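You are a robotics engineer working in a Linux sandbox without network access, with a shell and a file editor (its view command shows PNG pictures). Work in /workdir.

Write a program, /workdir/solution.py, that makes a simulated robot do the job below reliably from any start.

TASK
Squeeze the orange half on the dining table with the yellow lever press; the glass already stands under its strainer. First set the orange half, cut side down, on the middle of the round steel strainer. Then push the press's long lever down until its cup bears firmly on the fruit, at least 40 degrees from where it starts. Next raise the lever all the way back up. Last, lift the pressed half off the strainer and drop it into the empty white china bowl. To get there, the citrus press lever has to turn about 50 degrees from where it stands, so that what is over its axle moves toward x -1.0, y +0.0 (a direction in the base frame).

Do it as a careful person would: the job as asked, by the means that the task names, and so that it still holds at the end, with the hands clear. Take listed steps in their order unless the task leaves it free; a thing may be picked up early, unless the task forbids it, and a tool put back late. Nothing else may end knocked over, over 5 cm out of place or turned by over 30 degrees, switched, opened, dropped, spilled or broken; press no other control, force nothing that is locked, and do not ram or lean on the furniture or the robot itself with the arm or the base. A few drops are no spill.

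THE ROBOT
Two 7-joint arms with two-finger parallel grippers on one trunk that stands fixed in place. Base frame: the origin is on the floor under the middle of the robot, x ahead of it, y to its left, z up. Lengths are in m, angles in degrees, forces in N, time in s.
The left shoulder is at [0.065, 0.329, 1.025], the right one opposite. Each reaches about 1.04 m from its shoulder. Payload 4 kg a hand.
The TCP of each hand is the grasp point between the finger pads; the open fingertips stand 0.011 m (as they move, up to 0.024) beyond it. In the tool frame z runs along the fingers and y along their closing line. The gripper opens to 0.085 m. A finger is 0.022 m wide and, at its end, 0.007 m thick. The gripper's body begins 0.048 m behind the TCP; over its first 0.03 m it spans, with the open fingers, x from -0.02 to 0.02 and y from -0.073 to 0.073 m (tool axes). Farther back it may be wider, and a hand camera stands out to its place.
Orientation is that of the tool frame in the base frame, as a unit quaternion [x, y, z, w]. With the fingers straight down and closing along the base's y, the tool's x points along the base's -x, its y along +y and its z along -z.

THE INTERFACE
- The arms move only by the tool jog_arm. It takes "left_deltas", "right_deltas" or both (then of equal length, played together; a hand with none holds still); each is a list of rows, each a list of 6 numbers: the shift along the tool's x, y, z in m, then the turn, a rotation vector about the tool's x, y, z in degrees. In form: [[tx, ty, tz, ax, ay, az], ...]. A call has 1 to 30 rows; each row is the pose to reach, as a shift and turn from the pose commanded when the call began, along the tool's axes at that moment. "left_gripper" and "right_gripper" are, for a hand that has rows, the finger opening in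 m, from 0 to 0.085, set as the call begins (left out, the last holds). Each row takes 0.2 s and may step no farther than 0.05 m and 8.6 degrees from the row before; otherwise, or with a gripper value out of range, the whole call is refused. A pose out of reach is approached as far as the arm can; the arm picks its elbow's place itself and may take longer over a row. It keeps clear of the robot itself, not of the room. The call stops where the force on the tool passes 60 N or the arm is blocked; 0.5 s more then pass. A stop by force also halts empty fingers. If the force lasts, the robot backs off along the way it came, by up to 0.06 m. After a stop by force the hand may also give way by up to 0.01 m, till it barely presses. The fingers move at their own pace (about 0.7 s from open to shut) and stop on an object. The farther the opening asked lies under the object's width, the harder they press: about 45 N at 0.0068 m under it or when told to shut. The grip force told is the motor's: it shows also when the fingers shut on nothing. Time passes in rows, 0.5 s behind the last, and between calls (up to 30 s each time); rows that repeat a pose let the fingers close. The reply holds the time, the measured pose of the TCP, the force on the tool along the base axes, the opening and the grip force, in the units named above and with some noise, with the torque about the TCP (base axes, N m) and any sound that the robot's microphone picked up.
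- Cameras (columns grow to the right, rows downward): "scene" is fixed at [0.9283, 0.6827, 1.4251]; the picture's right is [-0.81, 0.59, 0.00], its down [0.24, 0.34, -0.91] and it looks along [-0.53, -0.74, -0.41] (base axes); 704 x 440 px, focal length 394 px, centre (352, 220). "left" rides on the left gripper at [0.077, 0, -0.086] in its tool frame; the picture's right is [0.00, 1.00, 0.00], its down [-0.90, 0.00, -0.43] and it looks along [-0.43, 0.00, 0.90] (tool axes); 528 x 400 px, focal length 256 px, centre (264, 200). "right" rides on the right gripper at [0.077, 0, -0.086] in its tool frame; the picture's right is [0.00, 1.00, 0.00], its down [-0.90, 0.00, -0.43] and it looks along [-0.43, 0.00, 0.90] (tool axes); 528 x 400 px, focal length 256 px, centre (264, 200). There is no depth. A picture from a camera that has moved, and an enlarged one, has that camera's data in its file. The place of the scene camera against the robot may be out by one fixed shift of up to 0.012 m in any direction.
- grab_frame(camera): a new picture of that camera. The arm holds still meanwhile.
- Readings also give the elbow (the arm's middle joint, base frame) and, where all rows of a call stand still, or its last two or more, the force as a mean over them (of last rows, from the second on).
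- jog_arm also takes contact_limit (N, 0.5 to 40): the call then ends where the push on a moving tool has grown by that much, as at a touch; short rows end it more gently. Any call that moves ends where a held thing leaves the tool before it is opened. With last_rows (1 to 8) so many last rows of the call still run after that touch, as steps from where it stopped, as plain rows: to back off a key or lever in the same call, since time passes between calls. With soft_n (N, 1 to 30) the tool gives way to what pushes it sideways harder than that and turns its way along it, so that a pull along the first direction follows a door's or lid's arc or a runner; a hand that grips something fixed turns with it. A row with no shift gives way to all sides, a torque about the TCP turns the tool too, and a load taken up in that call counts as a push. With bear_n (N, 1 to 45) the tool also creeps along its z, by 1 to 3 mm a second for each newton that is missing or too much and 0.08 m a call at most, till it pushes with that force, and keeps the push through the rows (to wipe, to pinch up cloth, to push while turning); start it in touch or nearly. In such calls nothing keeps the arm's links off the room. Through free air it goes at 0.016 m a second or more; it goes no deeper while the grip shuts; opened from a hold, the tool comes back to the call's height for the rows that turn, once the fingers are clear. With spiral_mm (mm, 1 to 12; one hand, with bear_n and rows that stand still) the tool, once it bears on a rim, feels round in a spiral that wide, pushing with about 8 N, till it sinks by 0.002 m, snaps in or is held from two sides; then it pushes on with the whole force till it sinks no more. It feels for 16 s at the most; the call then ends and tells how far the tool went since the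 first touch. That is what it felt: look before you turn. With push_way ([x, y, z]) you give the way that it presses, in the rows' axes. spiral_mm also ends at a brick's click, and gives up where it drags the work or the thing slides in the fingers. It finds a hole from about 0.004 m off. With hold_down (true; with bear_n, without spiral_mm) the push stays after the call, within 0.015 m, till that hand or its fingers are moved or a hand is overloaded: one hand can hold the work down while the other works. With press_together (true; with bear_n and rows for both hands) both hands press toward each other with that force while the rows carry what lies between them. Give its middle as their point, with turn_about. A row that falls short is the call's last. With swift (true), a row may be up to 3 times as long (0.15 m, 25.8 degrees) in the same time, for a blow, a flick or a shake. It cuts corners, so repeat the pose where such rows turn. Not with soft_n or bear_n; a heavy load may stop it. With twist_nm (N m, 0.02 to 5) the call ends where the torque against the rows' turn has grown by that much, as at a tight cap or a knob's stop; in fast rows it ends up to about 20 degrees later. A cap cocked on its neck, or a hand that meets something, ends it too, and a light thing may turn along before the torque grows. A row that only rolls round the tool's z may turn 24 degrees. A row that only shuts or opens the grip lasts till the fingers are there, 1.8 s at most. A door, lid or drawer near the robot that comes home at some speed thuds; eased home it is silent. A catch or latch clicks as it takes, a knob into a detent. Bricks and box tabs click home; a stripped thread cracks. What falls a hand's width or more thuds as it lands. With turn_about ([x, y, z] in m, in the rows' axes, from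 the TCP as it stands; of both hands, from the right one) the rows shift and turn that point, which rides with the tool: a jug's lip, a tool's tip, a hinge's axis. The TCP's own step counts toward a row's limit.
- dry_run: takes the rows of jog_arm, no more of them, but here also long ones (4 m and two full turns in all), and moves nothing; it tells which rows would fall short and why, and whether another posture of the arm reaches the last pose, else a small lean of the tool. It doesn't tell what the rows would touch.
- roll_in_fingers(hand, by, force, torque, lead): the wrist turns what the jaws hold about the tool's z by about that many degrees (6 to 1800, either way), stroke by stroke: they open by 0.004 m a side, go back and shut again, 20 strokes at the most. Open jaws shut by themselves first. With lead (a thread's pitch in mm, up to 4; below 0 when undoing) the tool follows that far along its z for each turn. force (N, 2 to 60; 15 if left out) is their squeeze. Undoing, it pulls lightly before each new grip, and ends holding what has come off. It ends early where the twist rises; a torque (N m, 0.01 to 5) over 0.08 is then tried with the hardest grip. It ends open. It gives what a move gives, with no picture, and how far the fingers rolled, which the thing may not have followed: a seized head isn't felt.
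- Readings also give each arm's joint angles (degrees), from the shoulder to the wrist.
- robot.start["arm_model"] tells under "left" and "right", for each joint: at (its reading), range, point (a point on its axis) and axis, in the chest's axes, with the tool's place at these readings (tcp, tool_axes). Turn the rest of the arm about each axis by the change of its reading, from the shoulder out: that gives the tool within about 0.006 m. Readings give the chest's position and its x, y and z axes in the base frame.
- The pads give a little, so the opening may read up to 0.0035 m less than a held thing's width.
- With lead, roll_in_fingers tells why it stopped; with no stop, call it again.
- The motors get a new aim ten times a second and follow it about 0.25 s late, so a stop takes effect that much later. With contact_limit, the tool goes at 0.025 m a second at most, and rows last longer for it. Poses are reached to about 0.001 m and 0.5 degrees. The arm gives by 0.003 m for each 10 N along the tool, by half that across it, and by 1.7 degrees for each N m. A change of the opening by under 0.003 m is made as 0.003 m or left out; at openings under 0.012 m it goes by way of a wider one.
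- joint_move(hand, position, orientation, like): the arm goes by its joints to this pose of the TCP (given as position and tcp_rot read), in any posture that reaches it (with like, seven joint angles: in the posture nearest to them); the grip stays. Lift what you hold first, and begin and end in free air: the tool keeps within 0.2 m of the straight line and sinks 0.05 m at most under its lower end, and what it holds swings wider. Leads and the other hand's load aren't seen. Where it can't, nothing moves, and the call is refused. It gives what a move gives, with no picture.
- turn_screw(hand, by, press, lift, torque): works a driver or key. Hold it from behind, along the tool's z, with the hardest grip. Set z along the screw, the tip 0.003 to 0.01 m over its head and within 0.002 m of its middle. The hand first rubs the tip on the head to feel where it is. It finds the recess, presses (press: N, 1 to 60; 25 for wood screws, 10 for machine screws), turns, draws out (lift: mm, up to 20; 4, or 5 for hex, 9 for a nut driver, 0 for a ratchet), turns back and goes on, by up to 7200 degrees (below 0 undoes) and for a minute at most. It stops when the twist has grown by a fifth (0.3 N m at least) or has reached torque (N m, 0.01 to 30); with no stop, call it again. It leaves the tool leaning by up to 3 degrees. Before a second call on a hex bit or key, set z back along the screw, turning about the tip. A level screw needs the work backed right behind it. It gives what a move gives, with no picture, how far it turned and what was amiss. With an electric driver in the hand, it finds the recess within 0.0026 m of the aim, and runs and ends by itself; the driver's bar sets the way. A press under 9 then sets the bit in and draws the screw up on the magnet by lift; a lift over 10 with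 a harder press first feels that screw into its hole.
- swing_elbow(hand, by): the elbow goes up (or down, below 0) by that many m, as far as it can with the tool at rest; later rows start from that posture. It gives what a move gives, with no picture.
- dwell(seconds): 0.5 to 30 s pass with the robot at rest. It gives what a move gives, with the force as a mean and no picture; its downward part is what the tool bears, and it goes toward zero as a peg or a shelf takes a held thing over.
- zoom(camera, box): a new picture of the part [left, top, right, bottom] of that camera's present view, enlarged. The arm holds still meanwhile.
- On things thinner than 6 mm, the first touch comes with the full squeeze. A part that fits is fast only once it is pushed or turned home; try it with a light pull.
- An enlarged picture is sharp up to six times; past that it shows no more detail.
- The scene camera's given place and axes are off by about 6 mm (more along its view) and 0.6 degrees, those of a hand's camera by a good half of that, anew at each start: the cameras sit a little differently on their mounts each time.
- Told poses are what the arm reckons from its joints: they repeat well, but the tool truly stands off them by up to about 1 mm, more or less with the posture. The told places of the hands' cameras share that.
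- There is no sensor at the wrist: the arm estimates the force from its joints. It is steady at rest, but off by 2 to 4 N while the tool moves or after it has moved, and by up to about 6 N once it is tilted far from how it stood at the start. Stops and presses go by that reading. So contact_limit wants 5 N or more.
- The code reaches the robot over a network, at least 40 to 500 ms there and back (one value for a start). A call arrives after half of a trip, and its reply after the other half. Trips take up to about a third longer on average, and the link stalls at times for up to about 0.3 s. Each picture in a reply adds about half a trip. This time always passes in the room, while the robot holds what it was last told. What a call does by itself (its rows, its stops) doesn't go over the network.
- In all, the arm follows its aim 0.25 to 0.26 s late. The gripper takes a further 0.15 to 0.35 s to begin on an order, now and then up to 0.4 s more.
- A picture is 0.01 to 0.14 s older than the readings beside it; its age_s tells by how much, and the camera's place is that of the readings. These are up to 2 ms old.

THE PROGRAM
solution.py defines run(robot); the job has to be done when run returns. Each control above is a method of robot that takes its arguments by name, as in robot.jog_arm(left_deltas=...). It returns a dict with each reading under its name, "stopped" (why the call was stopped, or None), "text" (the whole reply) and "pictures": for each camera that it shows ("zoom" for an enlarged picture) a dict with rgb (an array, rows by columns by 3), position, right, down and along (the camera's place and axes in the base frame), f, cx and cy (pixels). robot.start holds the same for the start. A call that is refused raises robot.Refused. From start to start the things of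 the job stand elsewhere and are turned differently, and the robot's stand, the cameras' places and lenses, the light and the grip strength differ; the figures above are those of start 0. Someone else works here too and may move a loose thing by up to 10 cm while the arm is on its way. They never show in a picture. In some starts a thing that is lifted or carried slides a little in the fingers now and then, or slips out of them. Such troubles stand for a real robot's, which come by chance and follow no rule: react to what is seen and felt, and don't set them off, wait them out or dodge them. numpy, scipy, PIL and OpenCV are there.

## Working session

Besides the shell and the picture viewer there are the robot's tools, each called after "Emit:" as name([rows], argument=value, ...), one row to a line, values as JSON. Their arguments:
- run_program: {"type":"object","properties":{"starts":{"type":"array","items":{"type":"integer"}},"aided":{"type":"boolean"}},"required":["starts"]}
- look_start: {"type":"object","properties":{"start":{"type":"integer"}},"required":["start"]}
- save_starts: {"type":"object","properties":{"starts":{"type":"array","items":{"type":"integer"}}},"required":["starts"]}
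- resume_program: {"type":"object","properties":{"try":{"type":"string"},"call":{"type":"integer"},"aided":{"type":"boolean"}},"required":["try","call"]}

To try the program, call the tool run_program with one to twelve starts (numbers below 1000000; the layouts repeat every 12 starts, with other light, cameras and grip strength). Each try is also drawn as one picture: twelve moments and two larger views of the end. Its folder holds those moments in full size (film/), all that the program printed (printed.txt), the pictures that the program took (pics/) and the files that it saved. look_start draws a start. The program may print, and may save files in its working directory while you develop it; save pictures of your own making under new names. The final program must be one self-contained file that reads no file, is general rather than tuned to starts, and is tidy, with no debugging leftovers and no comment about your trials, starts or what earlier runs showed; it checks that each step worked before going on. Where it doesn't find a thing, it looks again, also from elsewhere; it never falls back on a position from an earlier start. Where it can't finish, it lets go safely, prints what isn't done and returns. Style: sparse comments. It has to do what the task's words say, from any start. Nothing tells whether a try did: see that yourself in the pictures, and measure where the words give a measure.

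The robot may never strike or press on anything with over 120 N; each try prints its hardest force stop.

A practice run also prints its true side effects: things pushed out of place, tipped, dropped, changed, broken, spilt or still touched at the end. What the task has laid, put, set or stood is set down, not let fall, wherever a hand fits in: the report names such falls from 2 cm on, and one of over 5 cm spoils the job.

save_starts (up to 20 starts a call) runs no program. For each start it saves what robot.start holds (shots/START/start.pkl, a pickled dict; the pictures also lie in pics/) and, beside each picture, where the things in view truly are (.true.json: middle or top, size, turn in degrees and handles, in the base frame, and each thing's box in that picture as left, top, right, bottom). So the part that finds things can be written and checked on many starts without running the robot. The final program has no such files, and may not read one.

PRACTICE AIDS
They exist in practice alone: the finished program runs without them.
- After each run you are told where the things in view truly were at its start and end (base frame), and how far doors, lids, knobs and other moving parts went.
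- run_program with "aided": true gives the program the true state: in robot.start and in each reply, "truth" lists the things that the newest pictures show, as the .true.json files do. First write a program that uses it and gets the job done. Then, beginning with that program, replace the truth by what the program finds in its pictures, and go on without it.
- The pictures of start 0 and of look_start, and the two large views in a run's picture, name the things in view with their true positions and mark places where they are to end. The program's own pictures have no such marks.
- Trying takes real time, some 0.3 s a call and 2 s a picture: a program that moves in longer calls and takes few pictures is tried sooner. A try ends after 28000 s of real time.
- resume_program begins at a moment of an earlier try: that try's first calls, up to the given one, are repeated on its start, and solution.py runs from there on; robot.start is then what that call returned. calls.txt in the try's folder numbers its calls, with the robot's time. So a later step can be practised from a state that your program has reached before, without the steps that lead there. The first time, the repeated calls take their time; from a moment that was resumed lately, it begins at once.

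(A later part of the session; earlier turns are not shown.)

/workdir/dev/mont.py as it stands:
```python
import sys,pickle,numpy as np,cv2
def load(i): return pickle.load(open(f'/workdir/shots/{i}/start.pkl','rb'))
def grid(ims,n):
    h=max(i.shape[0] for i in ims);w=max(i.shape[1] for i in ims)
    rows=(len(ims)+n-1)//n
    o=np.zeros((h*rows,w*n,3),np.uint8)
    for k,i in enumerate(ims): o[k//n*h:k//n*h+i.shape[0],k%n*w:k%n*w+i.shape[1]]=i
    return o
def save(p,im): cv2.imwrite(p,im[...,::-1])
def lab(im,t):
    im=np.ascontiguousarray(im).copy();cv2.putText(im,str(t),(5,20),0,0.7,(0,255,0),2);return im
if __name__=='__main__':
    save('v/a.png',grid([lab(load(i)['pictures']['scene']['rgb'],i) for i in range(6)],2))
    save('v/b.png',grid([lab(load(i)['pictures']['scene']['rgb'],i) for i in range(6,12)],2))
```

```bash
cd /workdir; python3 - <<'E'
import sys;sys.path.insert(0,'dev')
from mont import *
for i in range(20):
    s=load(i);print(i,s['left_joint angles'],s['right_joint angles'],s['left_elbow'],s['right_elbow'])
save('v/a.png',grid([lab(load(i)['pictures'][c]['rgb'],i) for i in (1,3,4,9) for c in ('right','left')],2))
E
cat > dev/lib.py <<'E'
import numpy as np, cv2, pickle
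from scipy.spatial.transform import Rotation as Rot

def unit(v):
    v=np.asarray(v,float);return v/np.linalg.norm(v)
def tool(yaw=0,tilt=0,roll=0):
    return (Rot.from_euler('z',yaw,degrees=True)*Rot.from_euler('y',180-tilt,degrees=True)*Rot.from_euler('z',roll,degrees=True)).as_matrix()
CAM=np.array([0.077,0,-0.086]); CAX=np.array([[0,1,0],[-0.902,0,-0.432],[-0.432,0,0.902]]).T
def look(eye,target,down=(0,0,-1)):
    a=unit(np.subtract(target,eye)); r=unit(np.cross(down,a)); d=np.cross(a,r)
    R=Rot.from_matrix(np.c_[r,d,a]@CAX.T).as_matrix()
    return np.array(eye)-R@CAM,R
class Bot:
    def __init__(s,robot):
        s.r=robot; s.last=robot.start; s.n=0; s.log=[]
    def take(s,rep):
        if 'left_position' in rep: s.last=rep
        return rep
    def pose(s,h):
        return np.array(s.last[h+'_position']),Rot.from_quat(s.last[h+'_tcp_rot']).as_matrix()
    def move(s,h,p,R=None,step=0.04,turn=8,grip=None,**kw):
        p0,R0=s.pose(h)
        if R is None: R=R0
        t=R0.T@(np.array(p)-p0); rv=Rot.from_matrix(R0.T@R).as_rotvec(degrees=True)
        n=int(max(1,np.ceil(np.linalg.norm(t)/step),np.ceil(np.linalg.norm(rv)/turn)))
        m=min(n,30)
        rows=[list(map(float,np.r_[t,rv]*(k+1)/n)) for k in range(m)]
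        a={h+'_deltas':rows,**kw}
        if grip is not None: a[h+'_gripper']=grip
        rep=s.take(s.r.jog_arm(**a))
        if n>30 and not rep['stopped']: return s.move(h,p,R,step,turn,None,**kw)
        p1,R1=s.pose(h)
        print(h,'t',rep['t'],'->',np.round(p,3),'err',np.round((p1-p)*1000,1),round(np.degrees(Rot.from_matrix(R1.T@R).magnitude()),1),'F',rep[h+'_force'],'w',rep[h+'_gripper_width'],rep[h+'_grasp_force'],'q',rep[h+'_joint angles'],rep['stopped'])
        return rep
    def pic(s,c,box=None,name=None):
        rep=s.r.grab_frame(camera=c) if box is None else s.r.zoom(camera=c,box=[int(b) for b in box])
        p=rep['pictures'][c if box is None else 'zoom']
        s.log.append((name,c,p,{k:v for k,v in s.last.items() if k!='pictures'},rep.get('truth')))
        return p
    def dump(s): pickle.dump(s.log,open('log.pkl','wb'))
def proj(p,X):
    d=np.asarray(X,float)-p['position']
    z=d@p['along']
    return np.stack([p['cx']+p['f']*(d@p['right'])/z,p['cy']+p['f']*(d@p['down'])/z],-1)
def ray(p,uv):
    uv=np.asarray(uv,float)
    d=np.multiply.outer((uv[...,0]-p['cx'])/p['f'],p['right'])+np.multiply.outer((uv[...,1]-p['cy'])/p['f'],p['down'])+p['along']
    return d/np.linalg.norm(d,axis=-1,keepdims=True)
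E
cat > dev/e1.py <<'E'
def run(robot):
    b=Bot(robot)
    sc=robot.start['pictures']['scene']
    u,v=proj(sc,[0.7,-0.07,1.03])
    b.pic('scene',[u-110,v-90,u+110,min(v+90,440)])
    S=np.array([0.68,-0.07,0.96])
    # side view with the left hand
    p,R=look([0.66,0.25,1.08],S+[0.02,0,0.08])
    print(p,R)
    rep=b.move('left',[0.45,0.3,1.15],tool(-45,30))
    print(rep['text'],list(rep['pictures']))
    b.pic('left')
    p,R=look([0.68,0.25,1.06],S+[0.02,0,0.08],down=(0,0,1))
    print(p,R)
    b.move('left',p+[0,0,0.05],R)
    b.move('left',p,R)
    b.pic('left')
    b.pic('left',[164,120,364,280])
    p,R=look([0.42,-0.07,1.12],S+[0.02,0,0.03],down=(0,0,1))
    print(p,R)
    b.move('right',p,R)
    b.pic('right')
    b.pic('right',[164,120,364,280])
    b.dump()
E
cat dev/lib.py dev/e1.py > solution.py; python3 -c "
import solution as s,numpy as np
np.set_printoptions(precision=3,suppress=True)
print(s.tool(0,0),s.tool(0,30))
S=np.array([0.68,-0.07,0.96])
print(s.look([0.68,0.25,1.06],S+[0.02,0,0.08],down=(0,0,1)))
print(s.look([0.42,-0.07,1.12],S+[0.02,0,0.03],down=(0,0,1)))
"
```

```text
0 [99.7, -22.5, 72.9, 92.9, 21.5, 93.7, 153.4] [104.3, -27.7, 70.1, 92.8, 26.1, 96.5, 146.6] [0.0959, 0.481, 1.4162] [0.1162, -0.5119, 1.4]
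1 [-109.5, -21.7, -76.6, 89.8, -21.2, 95.0, -148.0] [-70.3, 25.2, -101.7, 89.8, 24.8, 95.2, 149.8] [0.1041, 0.1748, 1.413] [0.106, -0.4979, 1.408]
2 [-107.6, -17.4, -80.6, 89.8, -17.2, 92.9, -153.5] [-70.4, 25.2, -101.6, 89.8, 24.7, 95.1, 149.9] [0.0899, 0.2011, 1.4239] [0.1061, -0.498, 1.4079]
3 [-109.1, -20.9, -77.5, 89.9, -20.2, 94.6, -149.3] [104.6, -28.0, 69.9, 92.9, 26.4, 96.7, 146.2] [0.1011, 0.1791, 1.416] [0.1182, -0.5141, 1.399]
4 [-107.1, -16.5, -81.3, 89.8, -16.4, 92.5, -154.7] [104.6, -28.0, 69.9, 92.9, 26.4, 96.7, 146.2] [0.0871, 0.2071, 1.426] [0.118, -0.514, 1.3989]
5 [113.2, -37.8, 63.3, 92.8, 34.4, 103.7, 133.5] [104.6, -28.0, 69.9, 92.8, 26.4, 96.7, 146.2] [0.1681, 0.5601, 1.3609] [0.118, -0.514, 1.3988]
6 [-107.5, -17.3, -80.6, 89.9, -17.3, 93.0, -153.7] [-70.3, 25.4, -101.7, 89.8, 24.7, 95.2, 149.8] [0.089, 0.2009, 1.425] [0.1071, -0.499, 1.408]
7 [99.7, -22.5, 72.9, 92.9, 21.5, 93.8, 153.4] [104.3, -27.7, 70.1, 92.9, 26.1, 96.5, 146.6] [0.096, 0.481, 1.4158] [0.1161, -0.5118, 1.3999]
8 [-109.1, -20.6, -77.6, 89.9, -20.3, 94.5, -149.3] [104.4, -28.0, 69.9, 92.8, 26.3, 96.8, 146.2] [0.1009, 0.181, 1.416] [0.117, -0.5141, 1.399]
9 [-106.2, -13.5, -84.5, 89.8, -13.4, 91.4, -158.5] [104.3, -27.7, 70.1, 92.9, 26.1, 96.5, 146.7] [0.078, 0.2259, 1.432] [0.1158, -0.512, 1.4]
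10 [-109.0, -20.7, -77.5, 89.9, -20.2, 94.5, -149.4] [104.6, -28.0, 69.8, 92.8, 26.4, 96.7, 146.1] [0.1011, 0.1811, 1.4161] [0.118, -0.514, 1.399]
11 [-68.9, 27.6, -103.8, 89.8, 27.0, 96.4, 146.8] [104.9, -28.0, 70.3, 92.6, 26.4, 97.0, 146.2] [0.1161, 0.5119, 1.4] [0.119, -0.5132, 1.3992]
12 [-69.0, 27.8, -104.0, 89.8, 27.0, 96.3, 146.9] [104.6, -28.1, 69.9, 92.9, 26.4, 96.8, 146.3] [0.1158, 0.513, 1.4002] [0.1179, -0.5139, 1.3989]
13 [-106.2, -13.5, -84.5, 89.9, -13.5, 91.4, -158.5] [104.3, -27.6, 70.1, 92.9, 26.1, 96.4, 146.6] [0.078, 0.2259, 1.4321] [0.1161, -0.512, 1.4]
14 [110.5, -34.9, 65.4, 92.8, 32.1, 101.4, 137.4] [-70.2, 25.2, -101.6, 89.8, 24.8, 95.2, 149.8] [0.1509, 0.548, 1.373] [0.1058, -0.4979, 1.4079]
15 [-109.2, -21.0, -77.2, 89.7, -20.6, 94.7, -148.8] [-70.3, 25.3, -101.6, 89.8, 24.8, 95.1, 149.9] [0.1021, 0.178, 1.415] [0.1059, -0.4979, 1.4078]
16 [-107.1, -16.5, -81.4, 89.8, -16.3, 92.5, -154.7] [104.5, -28.0, 69.9, 92.9, 26.4, 96.8, 146.3] [0.0869, 0.2069, 1.4259] [0.118, -0.514, 1.399]
17 [-109.5, -21.7, -76.6, 89.8, -21.2, 95.0, -148.0] [-70.3, 25.3, -101.6, 89.8, 24.8, 95.2, 149.8] [0.1039, 0.1751, 1.414] [0.1062, -0.498, 1.4081]
18 [-109.5, -21.7, -76.6, 89.9, -21.2, 95.0, -148.0] [-70.3, 25.2, -101.7, 89.8, 24.8, 95.1, 149.8] [0.104, 0.1741, 1.413] [0.1058, -0.4979, 1.4082]
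19 [-109.1, -20.6, -77.6, 89.9, -20.2, 94.5, -149.3] [104.6, -28.0, 69.9, 92.8, 26.4, 96.7, 146.2] [0.1012, 0.1809, 1.416] [0.1179, -0.5129, 1.399]
[[-1.  0.  0.]
 [ 0.  1.  0.]
 [-0.  0. -1.]] [[-0.866  0.     0.5  ]
 [ 0.     1.     0.   ]
 [-0.5    0.    -0.866]]
(array([0.687, 0.138, 1.085]), array([[-0.03 ,  0.998,  0.054],
       [ 0.486,  0.062, -0.872],
       [-0.873, -0.   , -0.487]]))
(array([ 0.534, -0.07 ,  1.103]), array([[-0.772,  0.   ,  0.636],
       [ 0.   ,  1.   ,  0.   ],
       [-0.636,  0.   , -0.772]]))
```

View /workdir/v/a.png

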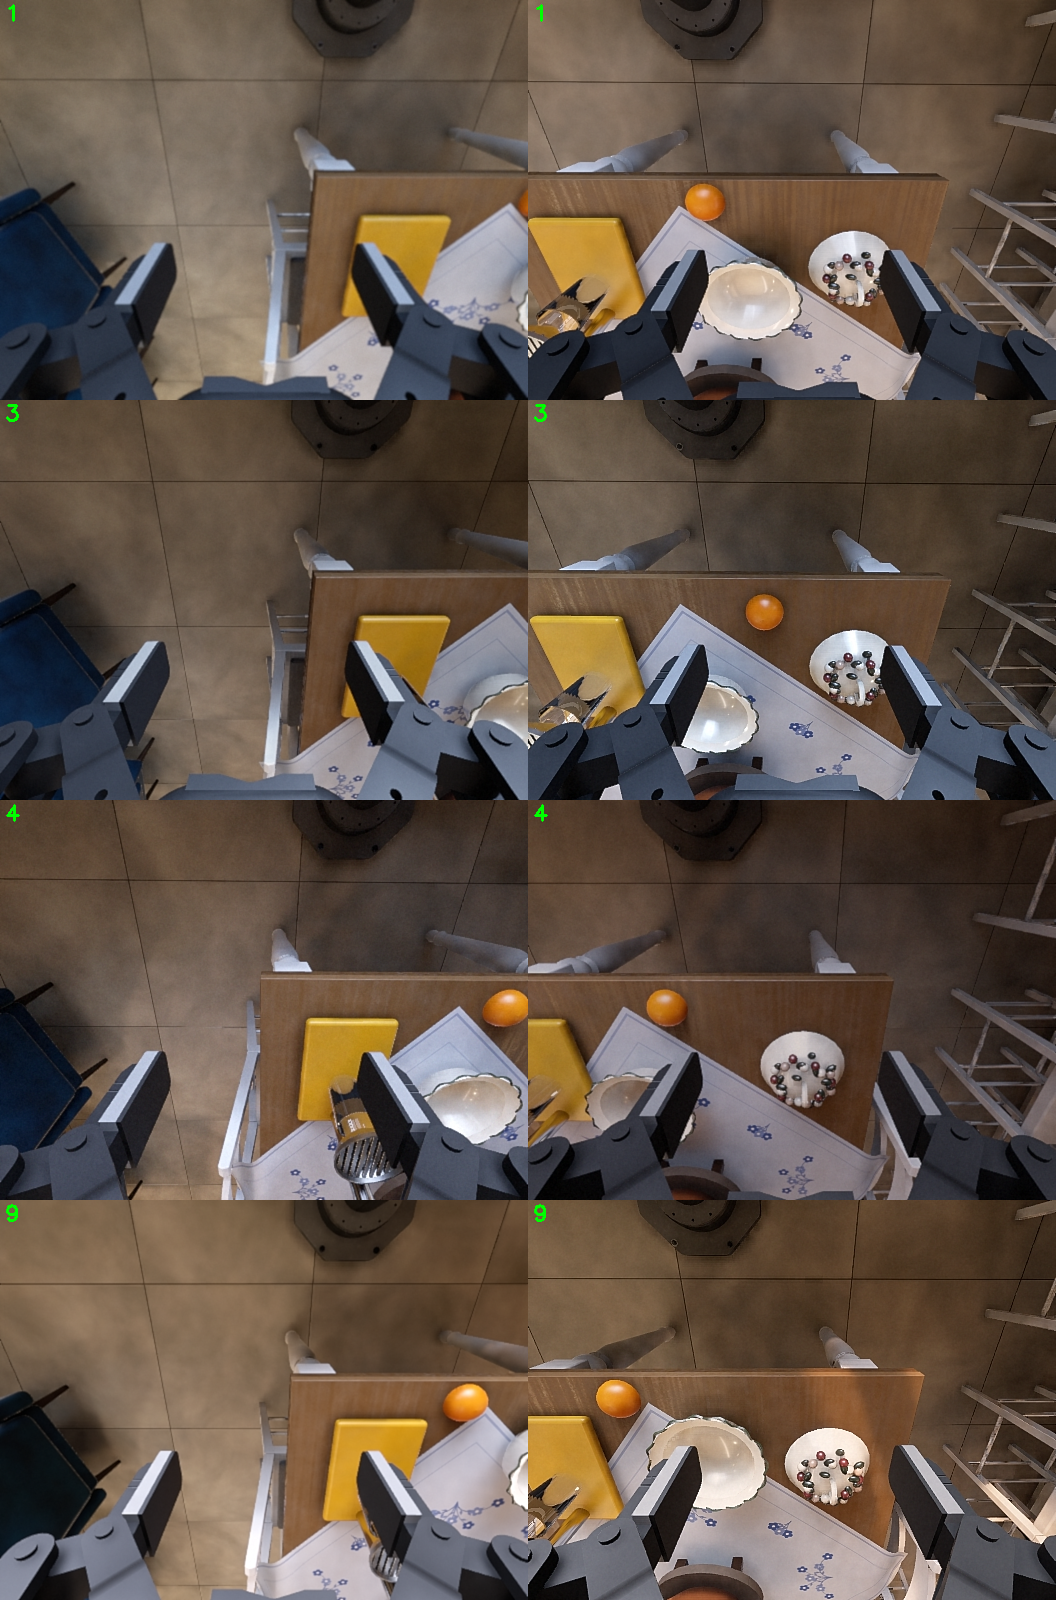

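Emit:
run_program(starts=[1], aided=true)

```text
start 1: the program ran to its end; ended at 10 s after 10 calls; force stops 0; side effects: none; picture: runs/002_start1/film.png
truly, at the start (base frame, m): orange half middle [0.499, 0.177, 0.806], turned 140.0 degrees; citrus press strainer top [0.68, -0.07, 0.96], turned -90.0 degrees; citrus press lever middle [0.691, -0.07, 1.131], turned to 0.5 degrees (shut 0.0, open 60.0); china bowl middle [0.677, 0.255, 0.829], turned 93.0 degrees; china lid middle [0.65, 0.46, 0.84], turned -180.0 degrees
truly, at the end (base frame, m): orange half middle [0.499, 0.177, 0.806], turned 140.0 degrees; citrus press strainer top [0.68, -0.07, 0.96], turned -90.0 degrees; citrus press lever middle [0.691, -0.07, 1.131], turned to 0.5 degrees (shut 0.0, open 60.0); china bowl middle [0.677, 0.255, 0.829], turned 93.0 degrees; juice glass middle [0.68, -0.07, 0.858], turned 180.0 degrees; citrus press middle [0.66, -0.07, 0.908], turned -90.0 degrees; peach middle [0.962, 0.168, 0.918], turned 85.0 degrees; peach middle [1.014, 0.155, 0.968], turned -85.0 degrees; peach middle [0.987, 0.238, 0.917], turned 72.0 degrees; peach middle [1.013, 0.109, 0.915], turned -40.0 degrees; peach middle [1.037, 0.23, 0.976], turned 62.0 degrees; terracotta bowl middle [1.035, 0.18, 0.902], turned -168.0 degrees; peach middle [1.087, 0.184, 0.97], turned -175.0 degrees; china lid middle [0.65, 0.46, 0.84], turned -180.0 degrees; wooden riser middle [1.035, 0.18, 0.824], turned -180.0 degrees; peach middle [1.058, 0.248, 0.91], turned -156.0 degrees
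truly, parts that move: citrus press lever turns from 0 (shut) to 60 (open) degrees: 0.5 at the start, 0.5 to 0.5 on the way, 0.5 at the end
[0.67314829 0.14481364 1.03430589] [[-3.93996392e-02 -9.92277877e-01  1.17610730e-01]
 [ 3.15197113e-01 -1.24034735e-01 -9.40885840e-01]
 [ 9.48208019e-01  3.33066907e-16  3.17650046e-01]]
left t 2.1 -> [0.45 0.3  1.15] err [-0.4 -0.6  0. ] 0.1 F [1.3, 0.6, 0.0] w 0.0851 0.1 q [-85.4, -3.8, -63.5, 96.4, -31.9, 74.8, -107.8] None
t: 2.1
left_position: [0.4496, 0.2994, 1.15]
left_tcp_rot: [0.37, 0.892, -0.099, 0.238]
left_force: [1.3, 0.6, 0.0]
left_torque: [-0.23, 0.02, 0.12]
left_gripper_width: 0.0851
left_grasp_force: 0.1
left_joint angles: [-85.4, -3.8, -63.5, 96.4, -31.9, 74.8, -107.8]
left_elbow: [0.048, 0.2971, 1.444]
right_position: [0.3733, -0.3354, 1.1295]
right_tcp_rot: [0.0, 1.0, 0.0, 0.0]
right_force: [0.6, -1.3, -0.8]
right_torque: [0.16, 0.13, 0.02]
right_gripper_width: 0.0851
right_grasp_force: 0.0
right_joint angles: [-70.3, 25.2, -101.7, 89.8, 24.8, 95.1, 149.8]
right_elbow: [0.106, -0.4979, 1.408]
left joints allow a turn about the tool's z of: [280.0, -100.0]
chest position: [-0.0001, -0.0002, 1.0247]
chest axes: [[1.0, 0.0, 0.0], [0.0, 1.0, 0.0], [0.0, 0.0, 1.0]] []
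[0.68702499 0.13760013 1.0853361 ] [[-3.03945997e-02  9.98052578e-01  5.44721846e-02]
 [ 4.86313595e-01  6.23782862e-02 -8.71554953e-01]
 [-8.73255550e-01 -4.99600361e-16 -4.87262500e-01]]
left t 5.2 -> [0.687 0.138 1.135] err [-0.   1.8  1.7] 0.2 F [2.1, -1.4, -0.5] w 0.0851 0.1 q [-26.9, 57.5, -64.6, 48.2, -8.2, 75.8, -104.2] None
left t 7.0 -> [0.687 0.138 1.085] err [ 0.5 -1.7 -0.4] 0.3 F [-0.2, -0.6, 2.2] w 0.0851 0.0 q [-28.5, 60.3, -63.7, 54.9, -8.6, 69.8, -99.6] None
[ 0.53411897 -0.07        1.10262589] [[-0.77158232  0.          0.63612949]
 [ 0.          1.          0.        ]
 [-0.63612949  0.         -0.77158232]]
right t 9.6 -> [ 0.534 -0.07   1.103] err [-0.5  1.1 -0.1] 0.3 F [2.0, -2.2, 0.4] w 0.0851 0.0 q [-1.8, 21.1, -61.7, 95.1, 59.1, 62.0, 101.6] None
```

```bash
cd /workdir; ls -R runs/002_start1; cat runs/002_start1/calls.txt; cat > dev/showlog.py <<'E'
import sys,pickle
from mont import *
L=pickle.load(open(sys.argv[1]+'/log.pkl','rb'))
idx=[int(a) for a in sys.argv[3:]] or range(len(L))
for k in idx: print(k,L[k][0],L[k][1],L[k][2]['rgb'].shape,L[k][2]['f'],L[k][2]['cx'],L[k][2]['cy'])
save('/workdir/v/a.png',grid([lab(L[k][2]['rgb'],k) for k in idx],int(sys.argv[2])))
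E
python3 dev/showlog.py runs/002_start1 2
```

```text
runs/002_start1:
calls.txt
film
film.png
log.pkl
pics
printed.txt
solution.py

runs/002_start1/film:
00_0s.png
01_0s.png
02_0s.png
03_5s.png
04_5s.png
05_5s.png
06_5s.png
07_5s.png
08_5s.png
09_10s.png
10_10s.png
11_10s.png

runs/002_start1/pics:
000_left.json
000_left.png
000_right.json
000_right.png
000_scene.json
000_scene.png
001_zoom.json
001_zoom.png
003_left.json
003_left.png
007_left.json
007_left.png
008_zoom.json
008_zoom.png
010_right.json
010_right.png
011_zoom.json
011_zoom.png
1 0.1 s zoom
2 2.1 s jog_arm
3 2.2 s grab_frame
4 5.2 s jog_arm
5 7.0 s jog_arm
6 7.0 s grab_frame
7 7.2 s zoom
8 9.6 s jog_arm
9 9.7 s grab_frame
10 9.8 s zoom
0 None scene (440, 704, 3) 1477.5 36.7 -83.1
1 None left (400, 528, 3) 255.9 264.0 200.0
2 None left (400, 528, 3) 255.9 264.0 200.0
3 None left (400, 528, 3) 639.9 264.0 200.0
4 None right (400, 528, 3) 255.9 264.0 200.0
5 None right (400, 528, 3) 639.9 264.0 200.0
```

View /workdir/v/a.png

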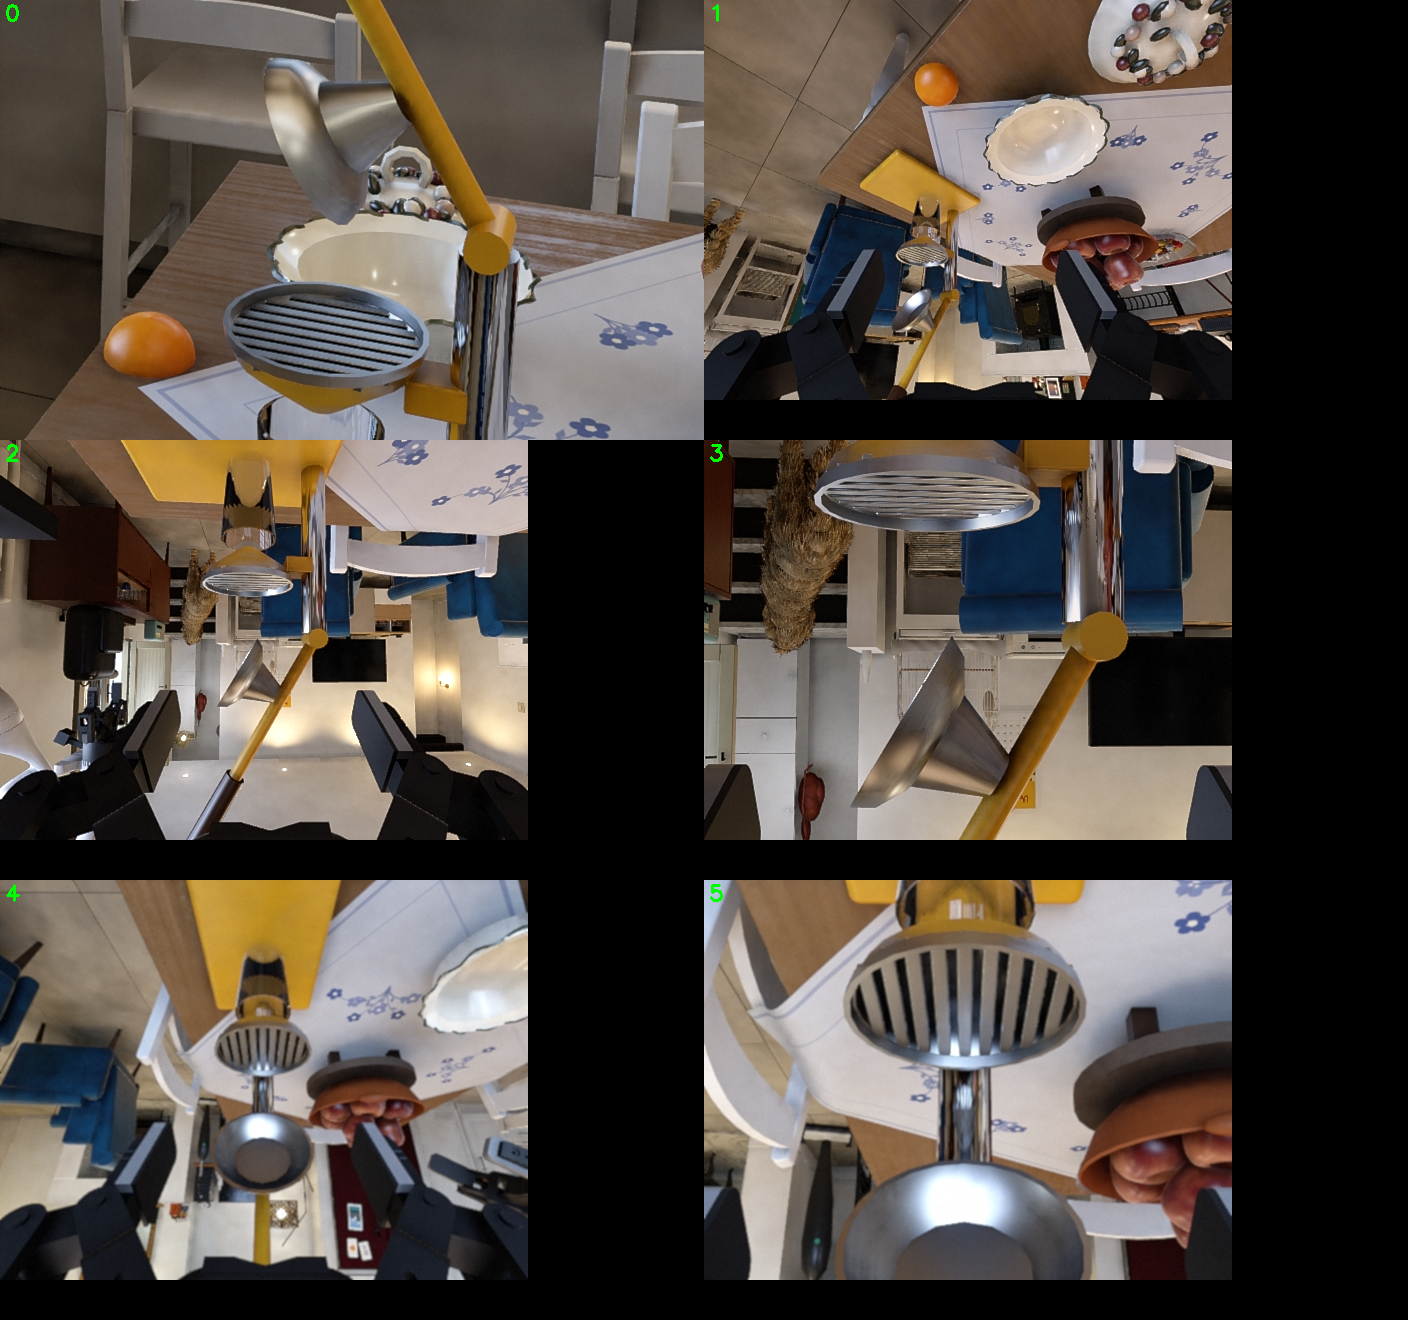

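```bash
cd /workdir; cat > dev/m1.py <<'E'
import pickle,sys
from lib import *
from mont import *
np.set_printoptions(precision=4,suppress=True)
L=pickle.load(open('runs/002_start1/log.pkl','rb'))
def rect(p,O,a,b,ext,res=0.0004):
    u=np.arange(ext[0],ext[1],res);v=np.arange(ext[3],ext[2],-res)
    X=np.array(O)+u[None,:,None]*np.array(a)+v[:,None,None]*np.array(b)
    m=proj(p,X).astype(np.float32)
    im=cv2.remap(p['rgb'],m[...,0],m[...,1],cv2.INTER_CUBIC)
    for x in np.arange(np.ceil(ext[0]*50)/50,ext[1],0.02):
        c=int((x-ext[0])/res);im[::4,c]=(0,255,0);cv2.putText(im,'%d'%round(x*1000),(c,12),0,0.4,(0,255,255),1)
    for z in np.arange(np.ceil(ext[2]*50)/50,ext[3],0.02):
        c=int((ext[3]-z)/res);im[min(c,len(im)-1),::4]=(0,255,0);cv2.putText(im,'%d'%round(z*1000),(0,c),0,0.4,(0,255,255),1)
    return im
if __name__=='__main__':
    save('v/a.png',grid([rect(L[k][2],[0,-0.07,0],[1,0,0],[0,0,1],(0.58,0.82,0.88,1.3)) for k in (2,3)],2))
E
python3 dev/m1.py
```

```text
(no output)
```

View /workdir/v/a.png

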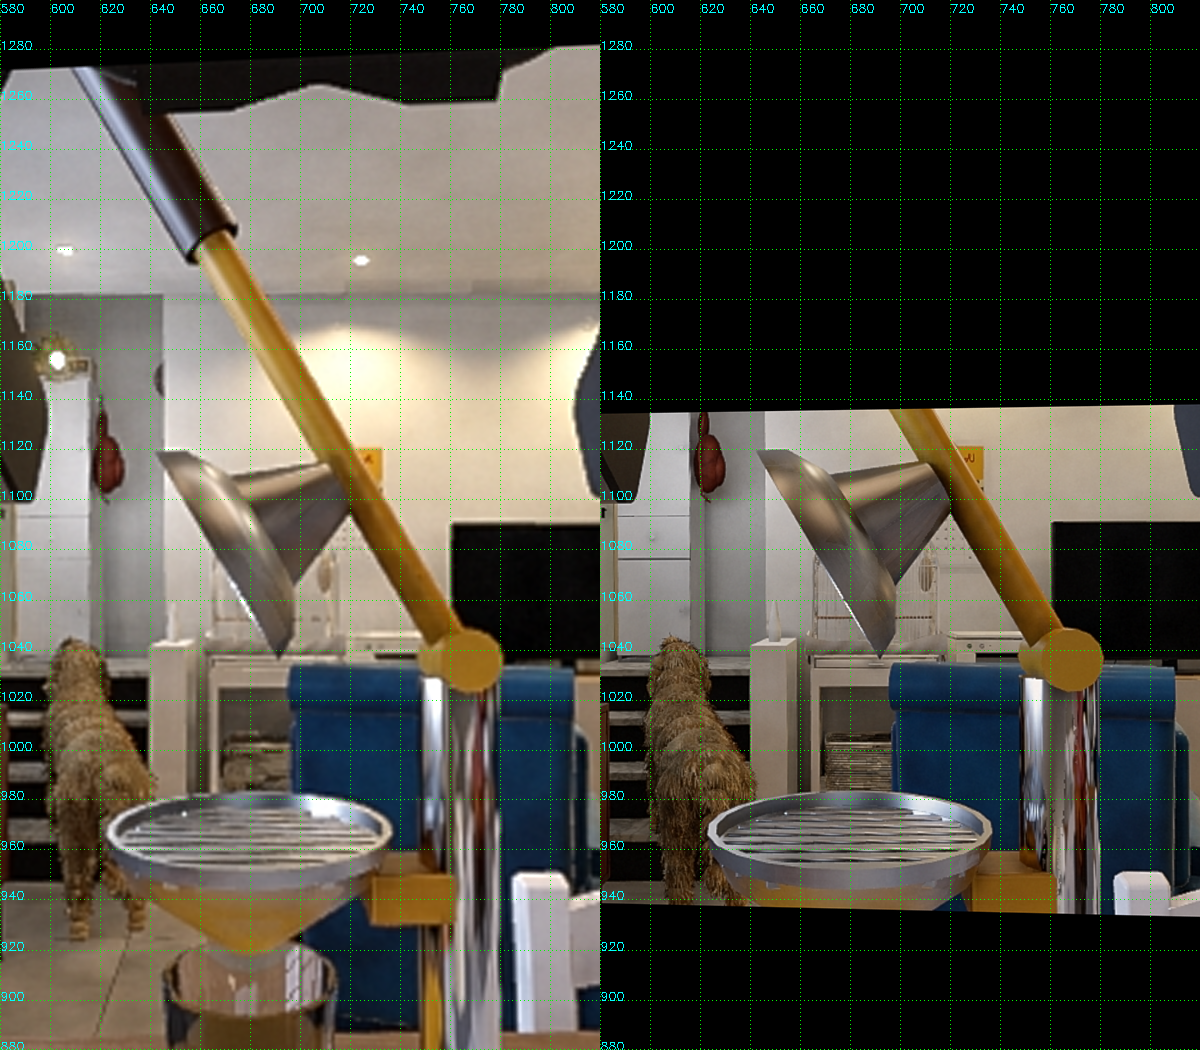

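```bash
cd /workdir; cat > dev/e2.py <<'E'
def tip(w): return 0.011+np.sqrt(0.0571**2-(0.0376-(0.085-w)/2)**2)-0.043
def things(rep): return {t['name']:t for t in rep.get('truth',[])}
def run(robot):
    b=Bot(robot)
    try: job(b,robot)
    finally: b.dump()
def job(b,robot):
    T=things(robot.start)
    O=np.array(T['orange half']['centre']);O[2]=0.79
    S=np.array(T['citrus press strainer']['top']);P=np.array(T['citrus press lever']['pivot']);B=np.array(T['china bowl']['centre'])
    def show(c,name,box=None):
        b.pic(c,box,name)
        t={x['name']:x for x in b.log[-1][4] or []}
        print(name,{k:t.get('orange half',{}).get(k) for k in('centre','size','tilt','foot_top_z')},t.get('citrus press lever',{}).get('now'))
        return t
    R=tool(0,38)
    off=-R@np.array([0.009,0,tip(0.07)])+[0,0,0.0035]
    p,Rr=look([0.66,S[1]-0.28,1.06],S+[-0.02,0,0.03],down=(0,0,1))
    b.move('right',p+[0,-0.05,0.05],Rr)
    b.move('left',O+off+[-0.05,0,0.08],R)
    t=show('left','pre')
    O[:2]=t['orange half']['centre'][:2]
    b.move('left',O+off+[-0.02,0,0.04],R)
    b.move('left',O+off+[0,0,0.005],R)
    show('left','at')
    b.move('left',O+off+[0,0,-0.012],R,contact_limit=6,step=0.003)
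    b.move('left',O+off,R)
    rep=b.take(robot.jog_arm(left_deltas=[[0]*6]*3,left_gripper=0.06));print(rep['text'])
    show('left','closed')
    b.move('left',O+off+[0,0,0.04],R,step=0.02)
    show('left','lifted')
    b.move('left',[0.53,O[1],S[2]+off[2]+0.015],R,step=0.03)
    b.move('left',S+off+[-0.12,0,0.015],R,step=0.03)
    show('left','front')
    b.move('left',S+off+[0,0,0.015],R,step=0.02)
    show('left','over');show('right','over',[132,100,396,300])
    b.move('left',S+off+[0,0,-0.006],R,contact_limit=5,step=0.003)
    show('right','down',[132,100,396,300])
    rep=b.take(robot.jog_arm(left_deltas=[[0]*6]*3,left_gripper=0.08))
    b.move('left',S+off+[-0.012,0,0.015],R,step=0.01)
    b.move('left',S+off+[-0.12,0,0.06],R,step=0.03)
    show('left','placed')
    # lever
    def lev(a,r=0.26):
        e=np.radians(60-a)
        return P+r*np.array([-np.cos(e),0,np.sin(e)]),tool(0,30+a)
    b.move('left',[0.45,S[1],1.2],tool(0,30))
    b.move('left',[0.5,S[1],1.36],tool(0,30))
    b.move('left',*lev(0.5,0.34),grip=0.06)
    show('left','lever pre')
    b.move('left',*lev(0.5))
    rep=b.take(robot.jog_arm(left_deltas=[[0]*6]*5,left_gripper=0.0));print(rep['text'])
    for a in [5,10,15,20,25,30,35,40,43,46,48,50,52,54,56,58,60]:
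        rep=b.move('left',*lev(a),step=0.008,contact_limit=30)
        t=show('right','lever %d'%a,[132,100,396,300])
        print('   torque',rep['left_torque'])
        if rep['stopped'] or np.linalg.norm(rep['left_force'])>35: break
    print(robot.dwell(seconds=2)['text'])
    show('right','pressed',[132,100,396,300])
    for a in [45,40,35,30,25,20,15,10,5,0]:
        rep=b.move('left',*lev(a),step=0.008)
    show('right','raised',[132,100,396,300])
    rep=b.take(robot.jog_arm(left_deltas=[[0]*6]*5,left_gripper=0.085))
    b.move('left',*lev(0.5,0.34))
    b.move('left',[0.5,S[1],1.33],tool(0,30))
    b.move('left',[0.45,S[1],1.2],tool(0,30))
    b.move('left',S+off+[-0.12,0,0.06],R,step=0.03,grip=0.08)
    show('left','again')
E
cat dev/lib.py dev/e2.py > solution.py
```

```text
(no output)
```

Emit:
run_program(starts=[0], aided=true)

```text
start 0: the program ran to its end; ended at 97 s after 83 calls; force stops 0; side effects: none; picture: runs/003_start0/film.png
truly, at the start (base frame, m): orange half middle [0.49, 0.046, 0.806], turned -8.0 degrees; citrus press strainer top [0.68, -0.17, 0.96], turned -90.0 degrees; citrus press lever middle [0.691, -0.17, 1.131], turned to 0.5 degrees (shut 0.0, open 60.0); china bowl middle [0.711, 0.047, 0.829], turned -169.0 degrees; china lid middle [0.65, 0.36, 0.84], turned -180.0 degrees; juice glass middle [0.68, -0.17, 0.858], turned 180.0 degrees
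truly, at the end (base frame, m): orange half middle [0.679, -0.174, 0.976], turned -9.0 degrees; citrus press strainer top [0.68, -0.17, 0.96], turned -90.0 degrees; citrus press lever middle [0.691, -0.17, 1.131], turned to 0.4 degrees (shut 0.0, open 60.0); china bowl middle [0.711, 0.047, 0.829], turned -169.0 degrees; juice glass middle [0.68, -0.17, 0.858], turned 180.0 degrees; citrus press middle [0.66, -0.17, 0.908], turned -90.0 degrees
truly, parts that move: citrus press lever turns from 0 (shut) to 60 (open) degrees: 0.5 at the start, 0.4 to 0.5 on the way, 0.4 at the end
, -0.6218, 1.1261]
chest position: [0.0002, 0.0001, 1.0249]
chest axes: [[1.0, 0.0, 0.0], [0.0, 1.0, 0.0], [0.0, 0.0, 1.0]]
pressed {'centre': [0.679, -0.174, 0.976], 'size': [0.072, 0.072, 0.032], 'tilt': 0, 'foot_top_z': [0.96, 0.992]} 0.4
left t 75.8 -> [ 0.514 -0.17   1.1  ] err [-0.4 -0.2 -0.5] 0.3 F [2.1, -1.3, -1.3] w 0.0 36.5 q [87.1, 39.7, 24.3, 86.0, 75.5, 55.4, 61.3] None
left t 77.1 -> [ 0.521 -0.17   1.122] err [-0.6  0.  -0. ] 0.5 F [0.9, -1.1, -1.6] w 0.0 36.3 q [83.2, 36.4, 20.7, 80.7, 68.1, 55.7, 73.7] None
left t 78.4 -> [ 0.529 -0.17   1.143] err [ 0.9 -0.2  0.1] 0.4 F [0.1, 0.5, -0.3] w 0.0 35.7 q [79.0, 34.6, 17.4, 74.8, 61.4, 57.1, 83.8] None
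left t 79.7 -> [ 0.54  -0.17   1.163] err [-0.6  0.1  0. ] 0.3 F [0.9, 0.6, -2.9] w 0.0 36.4 q [74.0, 33.8, 13.3, 66.8, 53.3, 60.6, 95.8] None
left t 81.0 -> [ 0.552 -0.17   1.182] err [-0.   0.1 -0.3] 0.3 F [1.7, 1.0, 0.1] w 0.0 36.0 q [69.1, 34.7, 9.9, 57.5, 46.4, 65.4, 106.4] None
left t 82.2 -> [ 0.566 -0.17   1.2  ] err [ 0.4  0.7 -0.2] 0.1 F [1.9, -1.5, 0.2] w 0.0 35.9 q [64.2, 37.2, 6.6, 45.7, 39.8, 72.1, 116.2] None
left t 83.5 -> [ 0.581 -0.17   1.217] err [ 0.2 -0.6  0.1] 0.1 F [1.5, 1.2, -3.0] w 0.0 36.0 q [59.6, 43.2, 3.8, 27.2, 34.2, 83.3, 126.8] None
left t 85.0 -> [ 0.598 -0.17   1.232] err [-6.1  0.9 -4.7] 2.0 F [-0.3, 1.3, -1.7] w 0.0 35.9 q [56.8, 53.1, 2.8, 1.9, 31.4, 97.1, 135.9] None
left t 86.2 -> [ 0.616 -0.17   1.246] err [-23.7   1.1 -18.3] 7.0 F [-0.4, -0.5, -0.7] w 0.0 36.7 q [56.7, 52.8, 2.7, 2.3, 31.3, 96.8, 136.2] None
left t 87.1 -> [ 0.635 -0.17   1.258] err [-42.    2.2 -31. ] 11.8 F [-0.9, -0.7, -1.2] w 0.0 37.0 q [56.6, 53.0, 2.7, 2.0, 31.2, 97.0, 136.3] None
raised {'centre': [0.679, -0.174, 0.976], 'size': [0.072, 0.072, 0.032], 'tilt': 0, 'foot_top_z': [0.96, 0.992]} 0.4
left t 91.3 -> [ 0.592 -0.17   1.326] err [ -0.3   3.7 -96.3] 11.0 F [-0.4, -0.6, -1.0] w 0.0851 0.1 q [56.4, 52.6, 3.4, 2.1, 29.9, 97.2, 136.7] None
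left t 92.7 -> [ 0.5  -0.17  1.33] err [ 87.9   3.9 -97.7] 11.4 F [-1.3, -0.8, 0.5] w 0.0851 0.0 q [56.7, 52.0, 3.5, 2.8, 30.0, 97.2, 136.5] None
left t 94.4 -> [ 0.45 -0.17  1.2 ] err [-0.4  0.4  0.6] 0.3 F [-0.4, -0.5, -1.8] w 0.0851 0.1 q [64.6, 37.5, 0.1, 32.0, 26.8, 95.6, 121.9] None
left t 96.4 -> [ 0.557 -0.17   1.042] err [-0.1  0.7 -1.2] 0.6 F [1.1, -0.3, 0.4] w 0.0803 0.1 q [59.4, 41.2, 2.6, 58.7, 33.6, 62.5, 110.9] None
again {'centre': [0.679, -0.174, 0.976], 'size': [0.072, 0.072, 0.032], 'tilt': 0, 'foot_top_z': [0.96, 0.992]} 0.4
```

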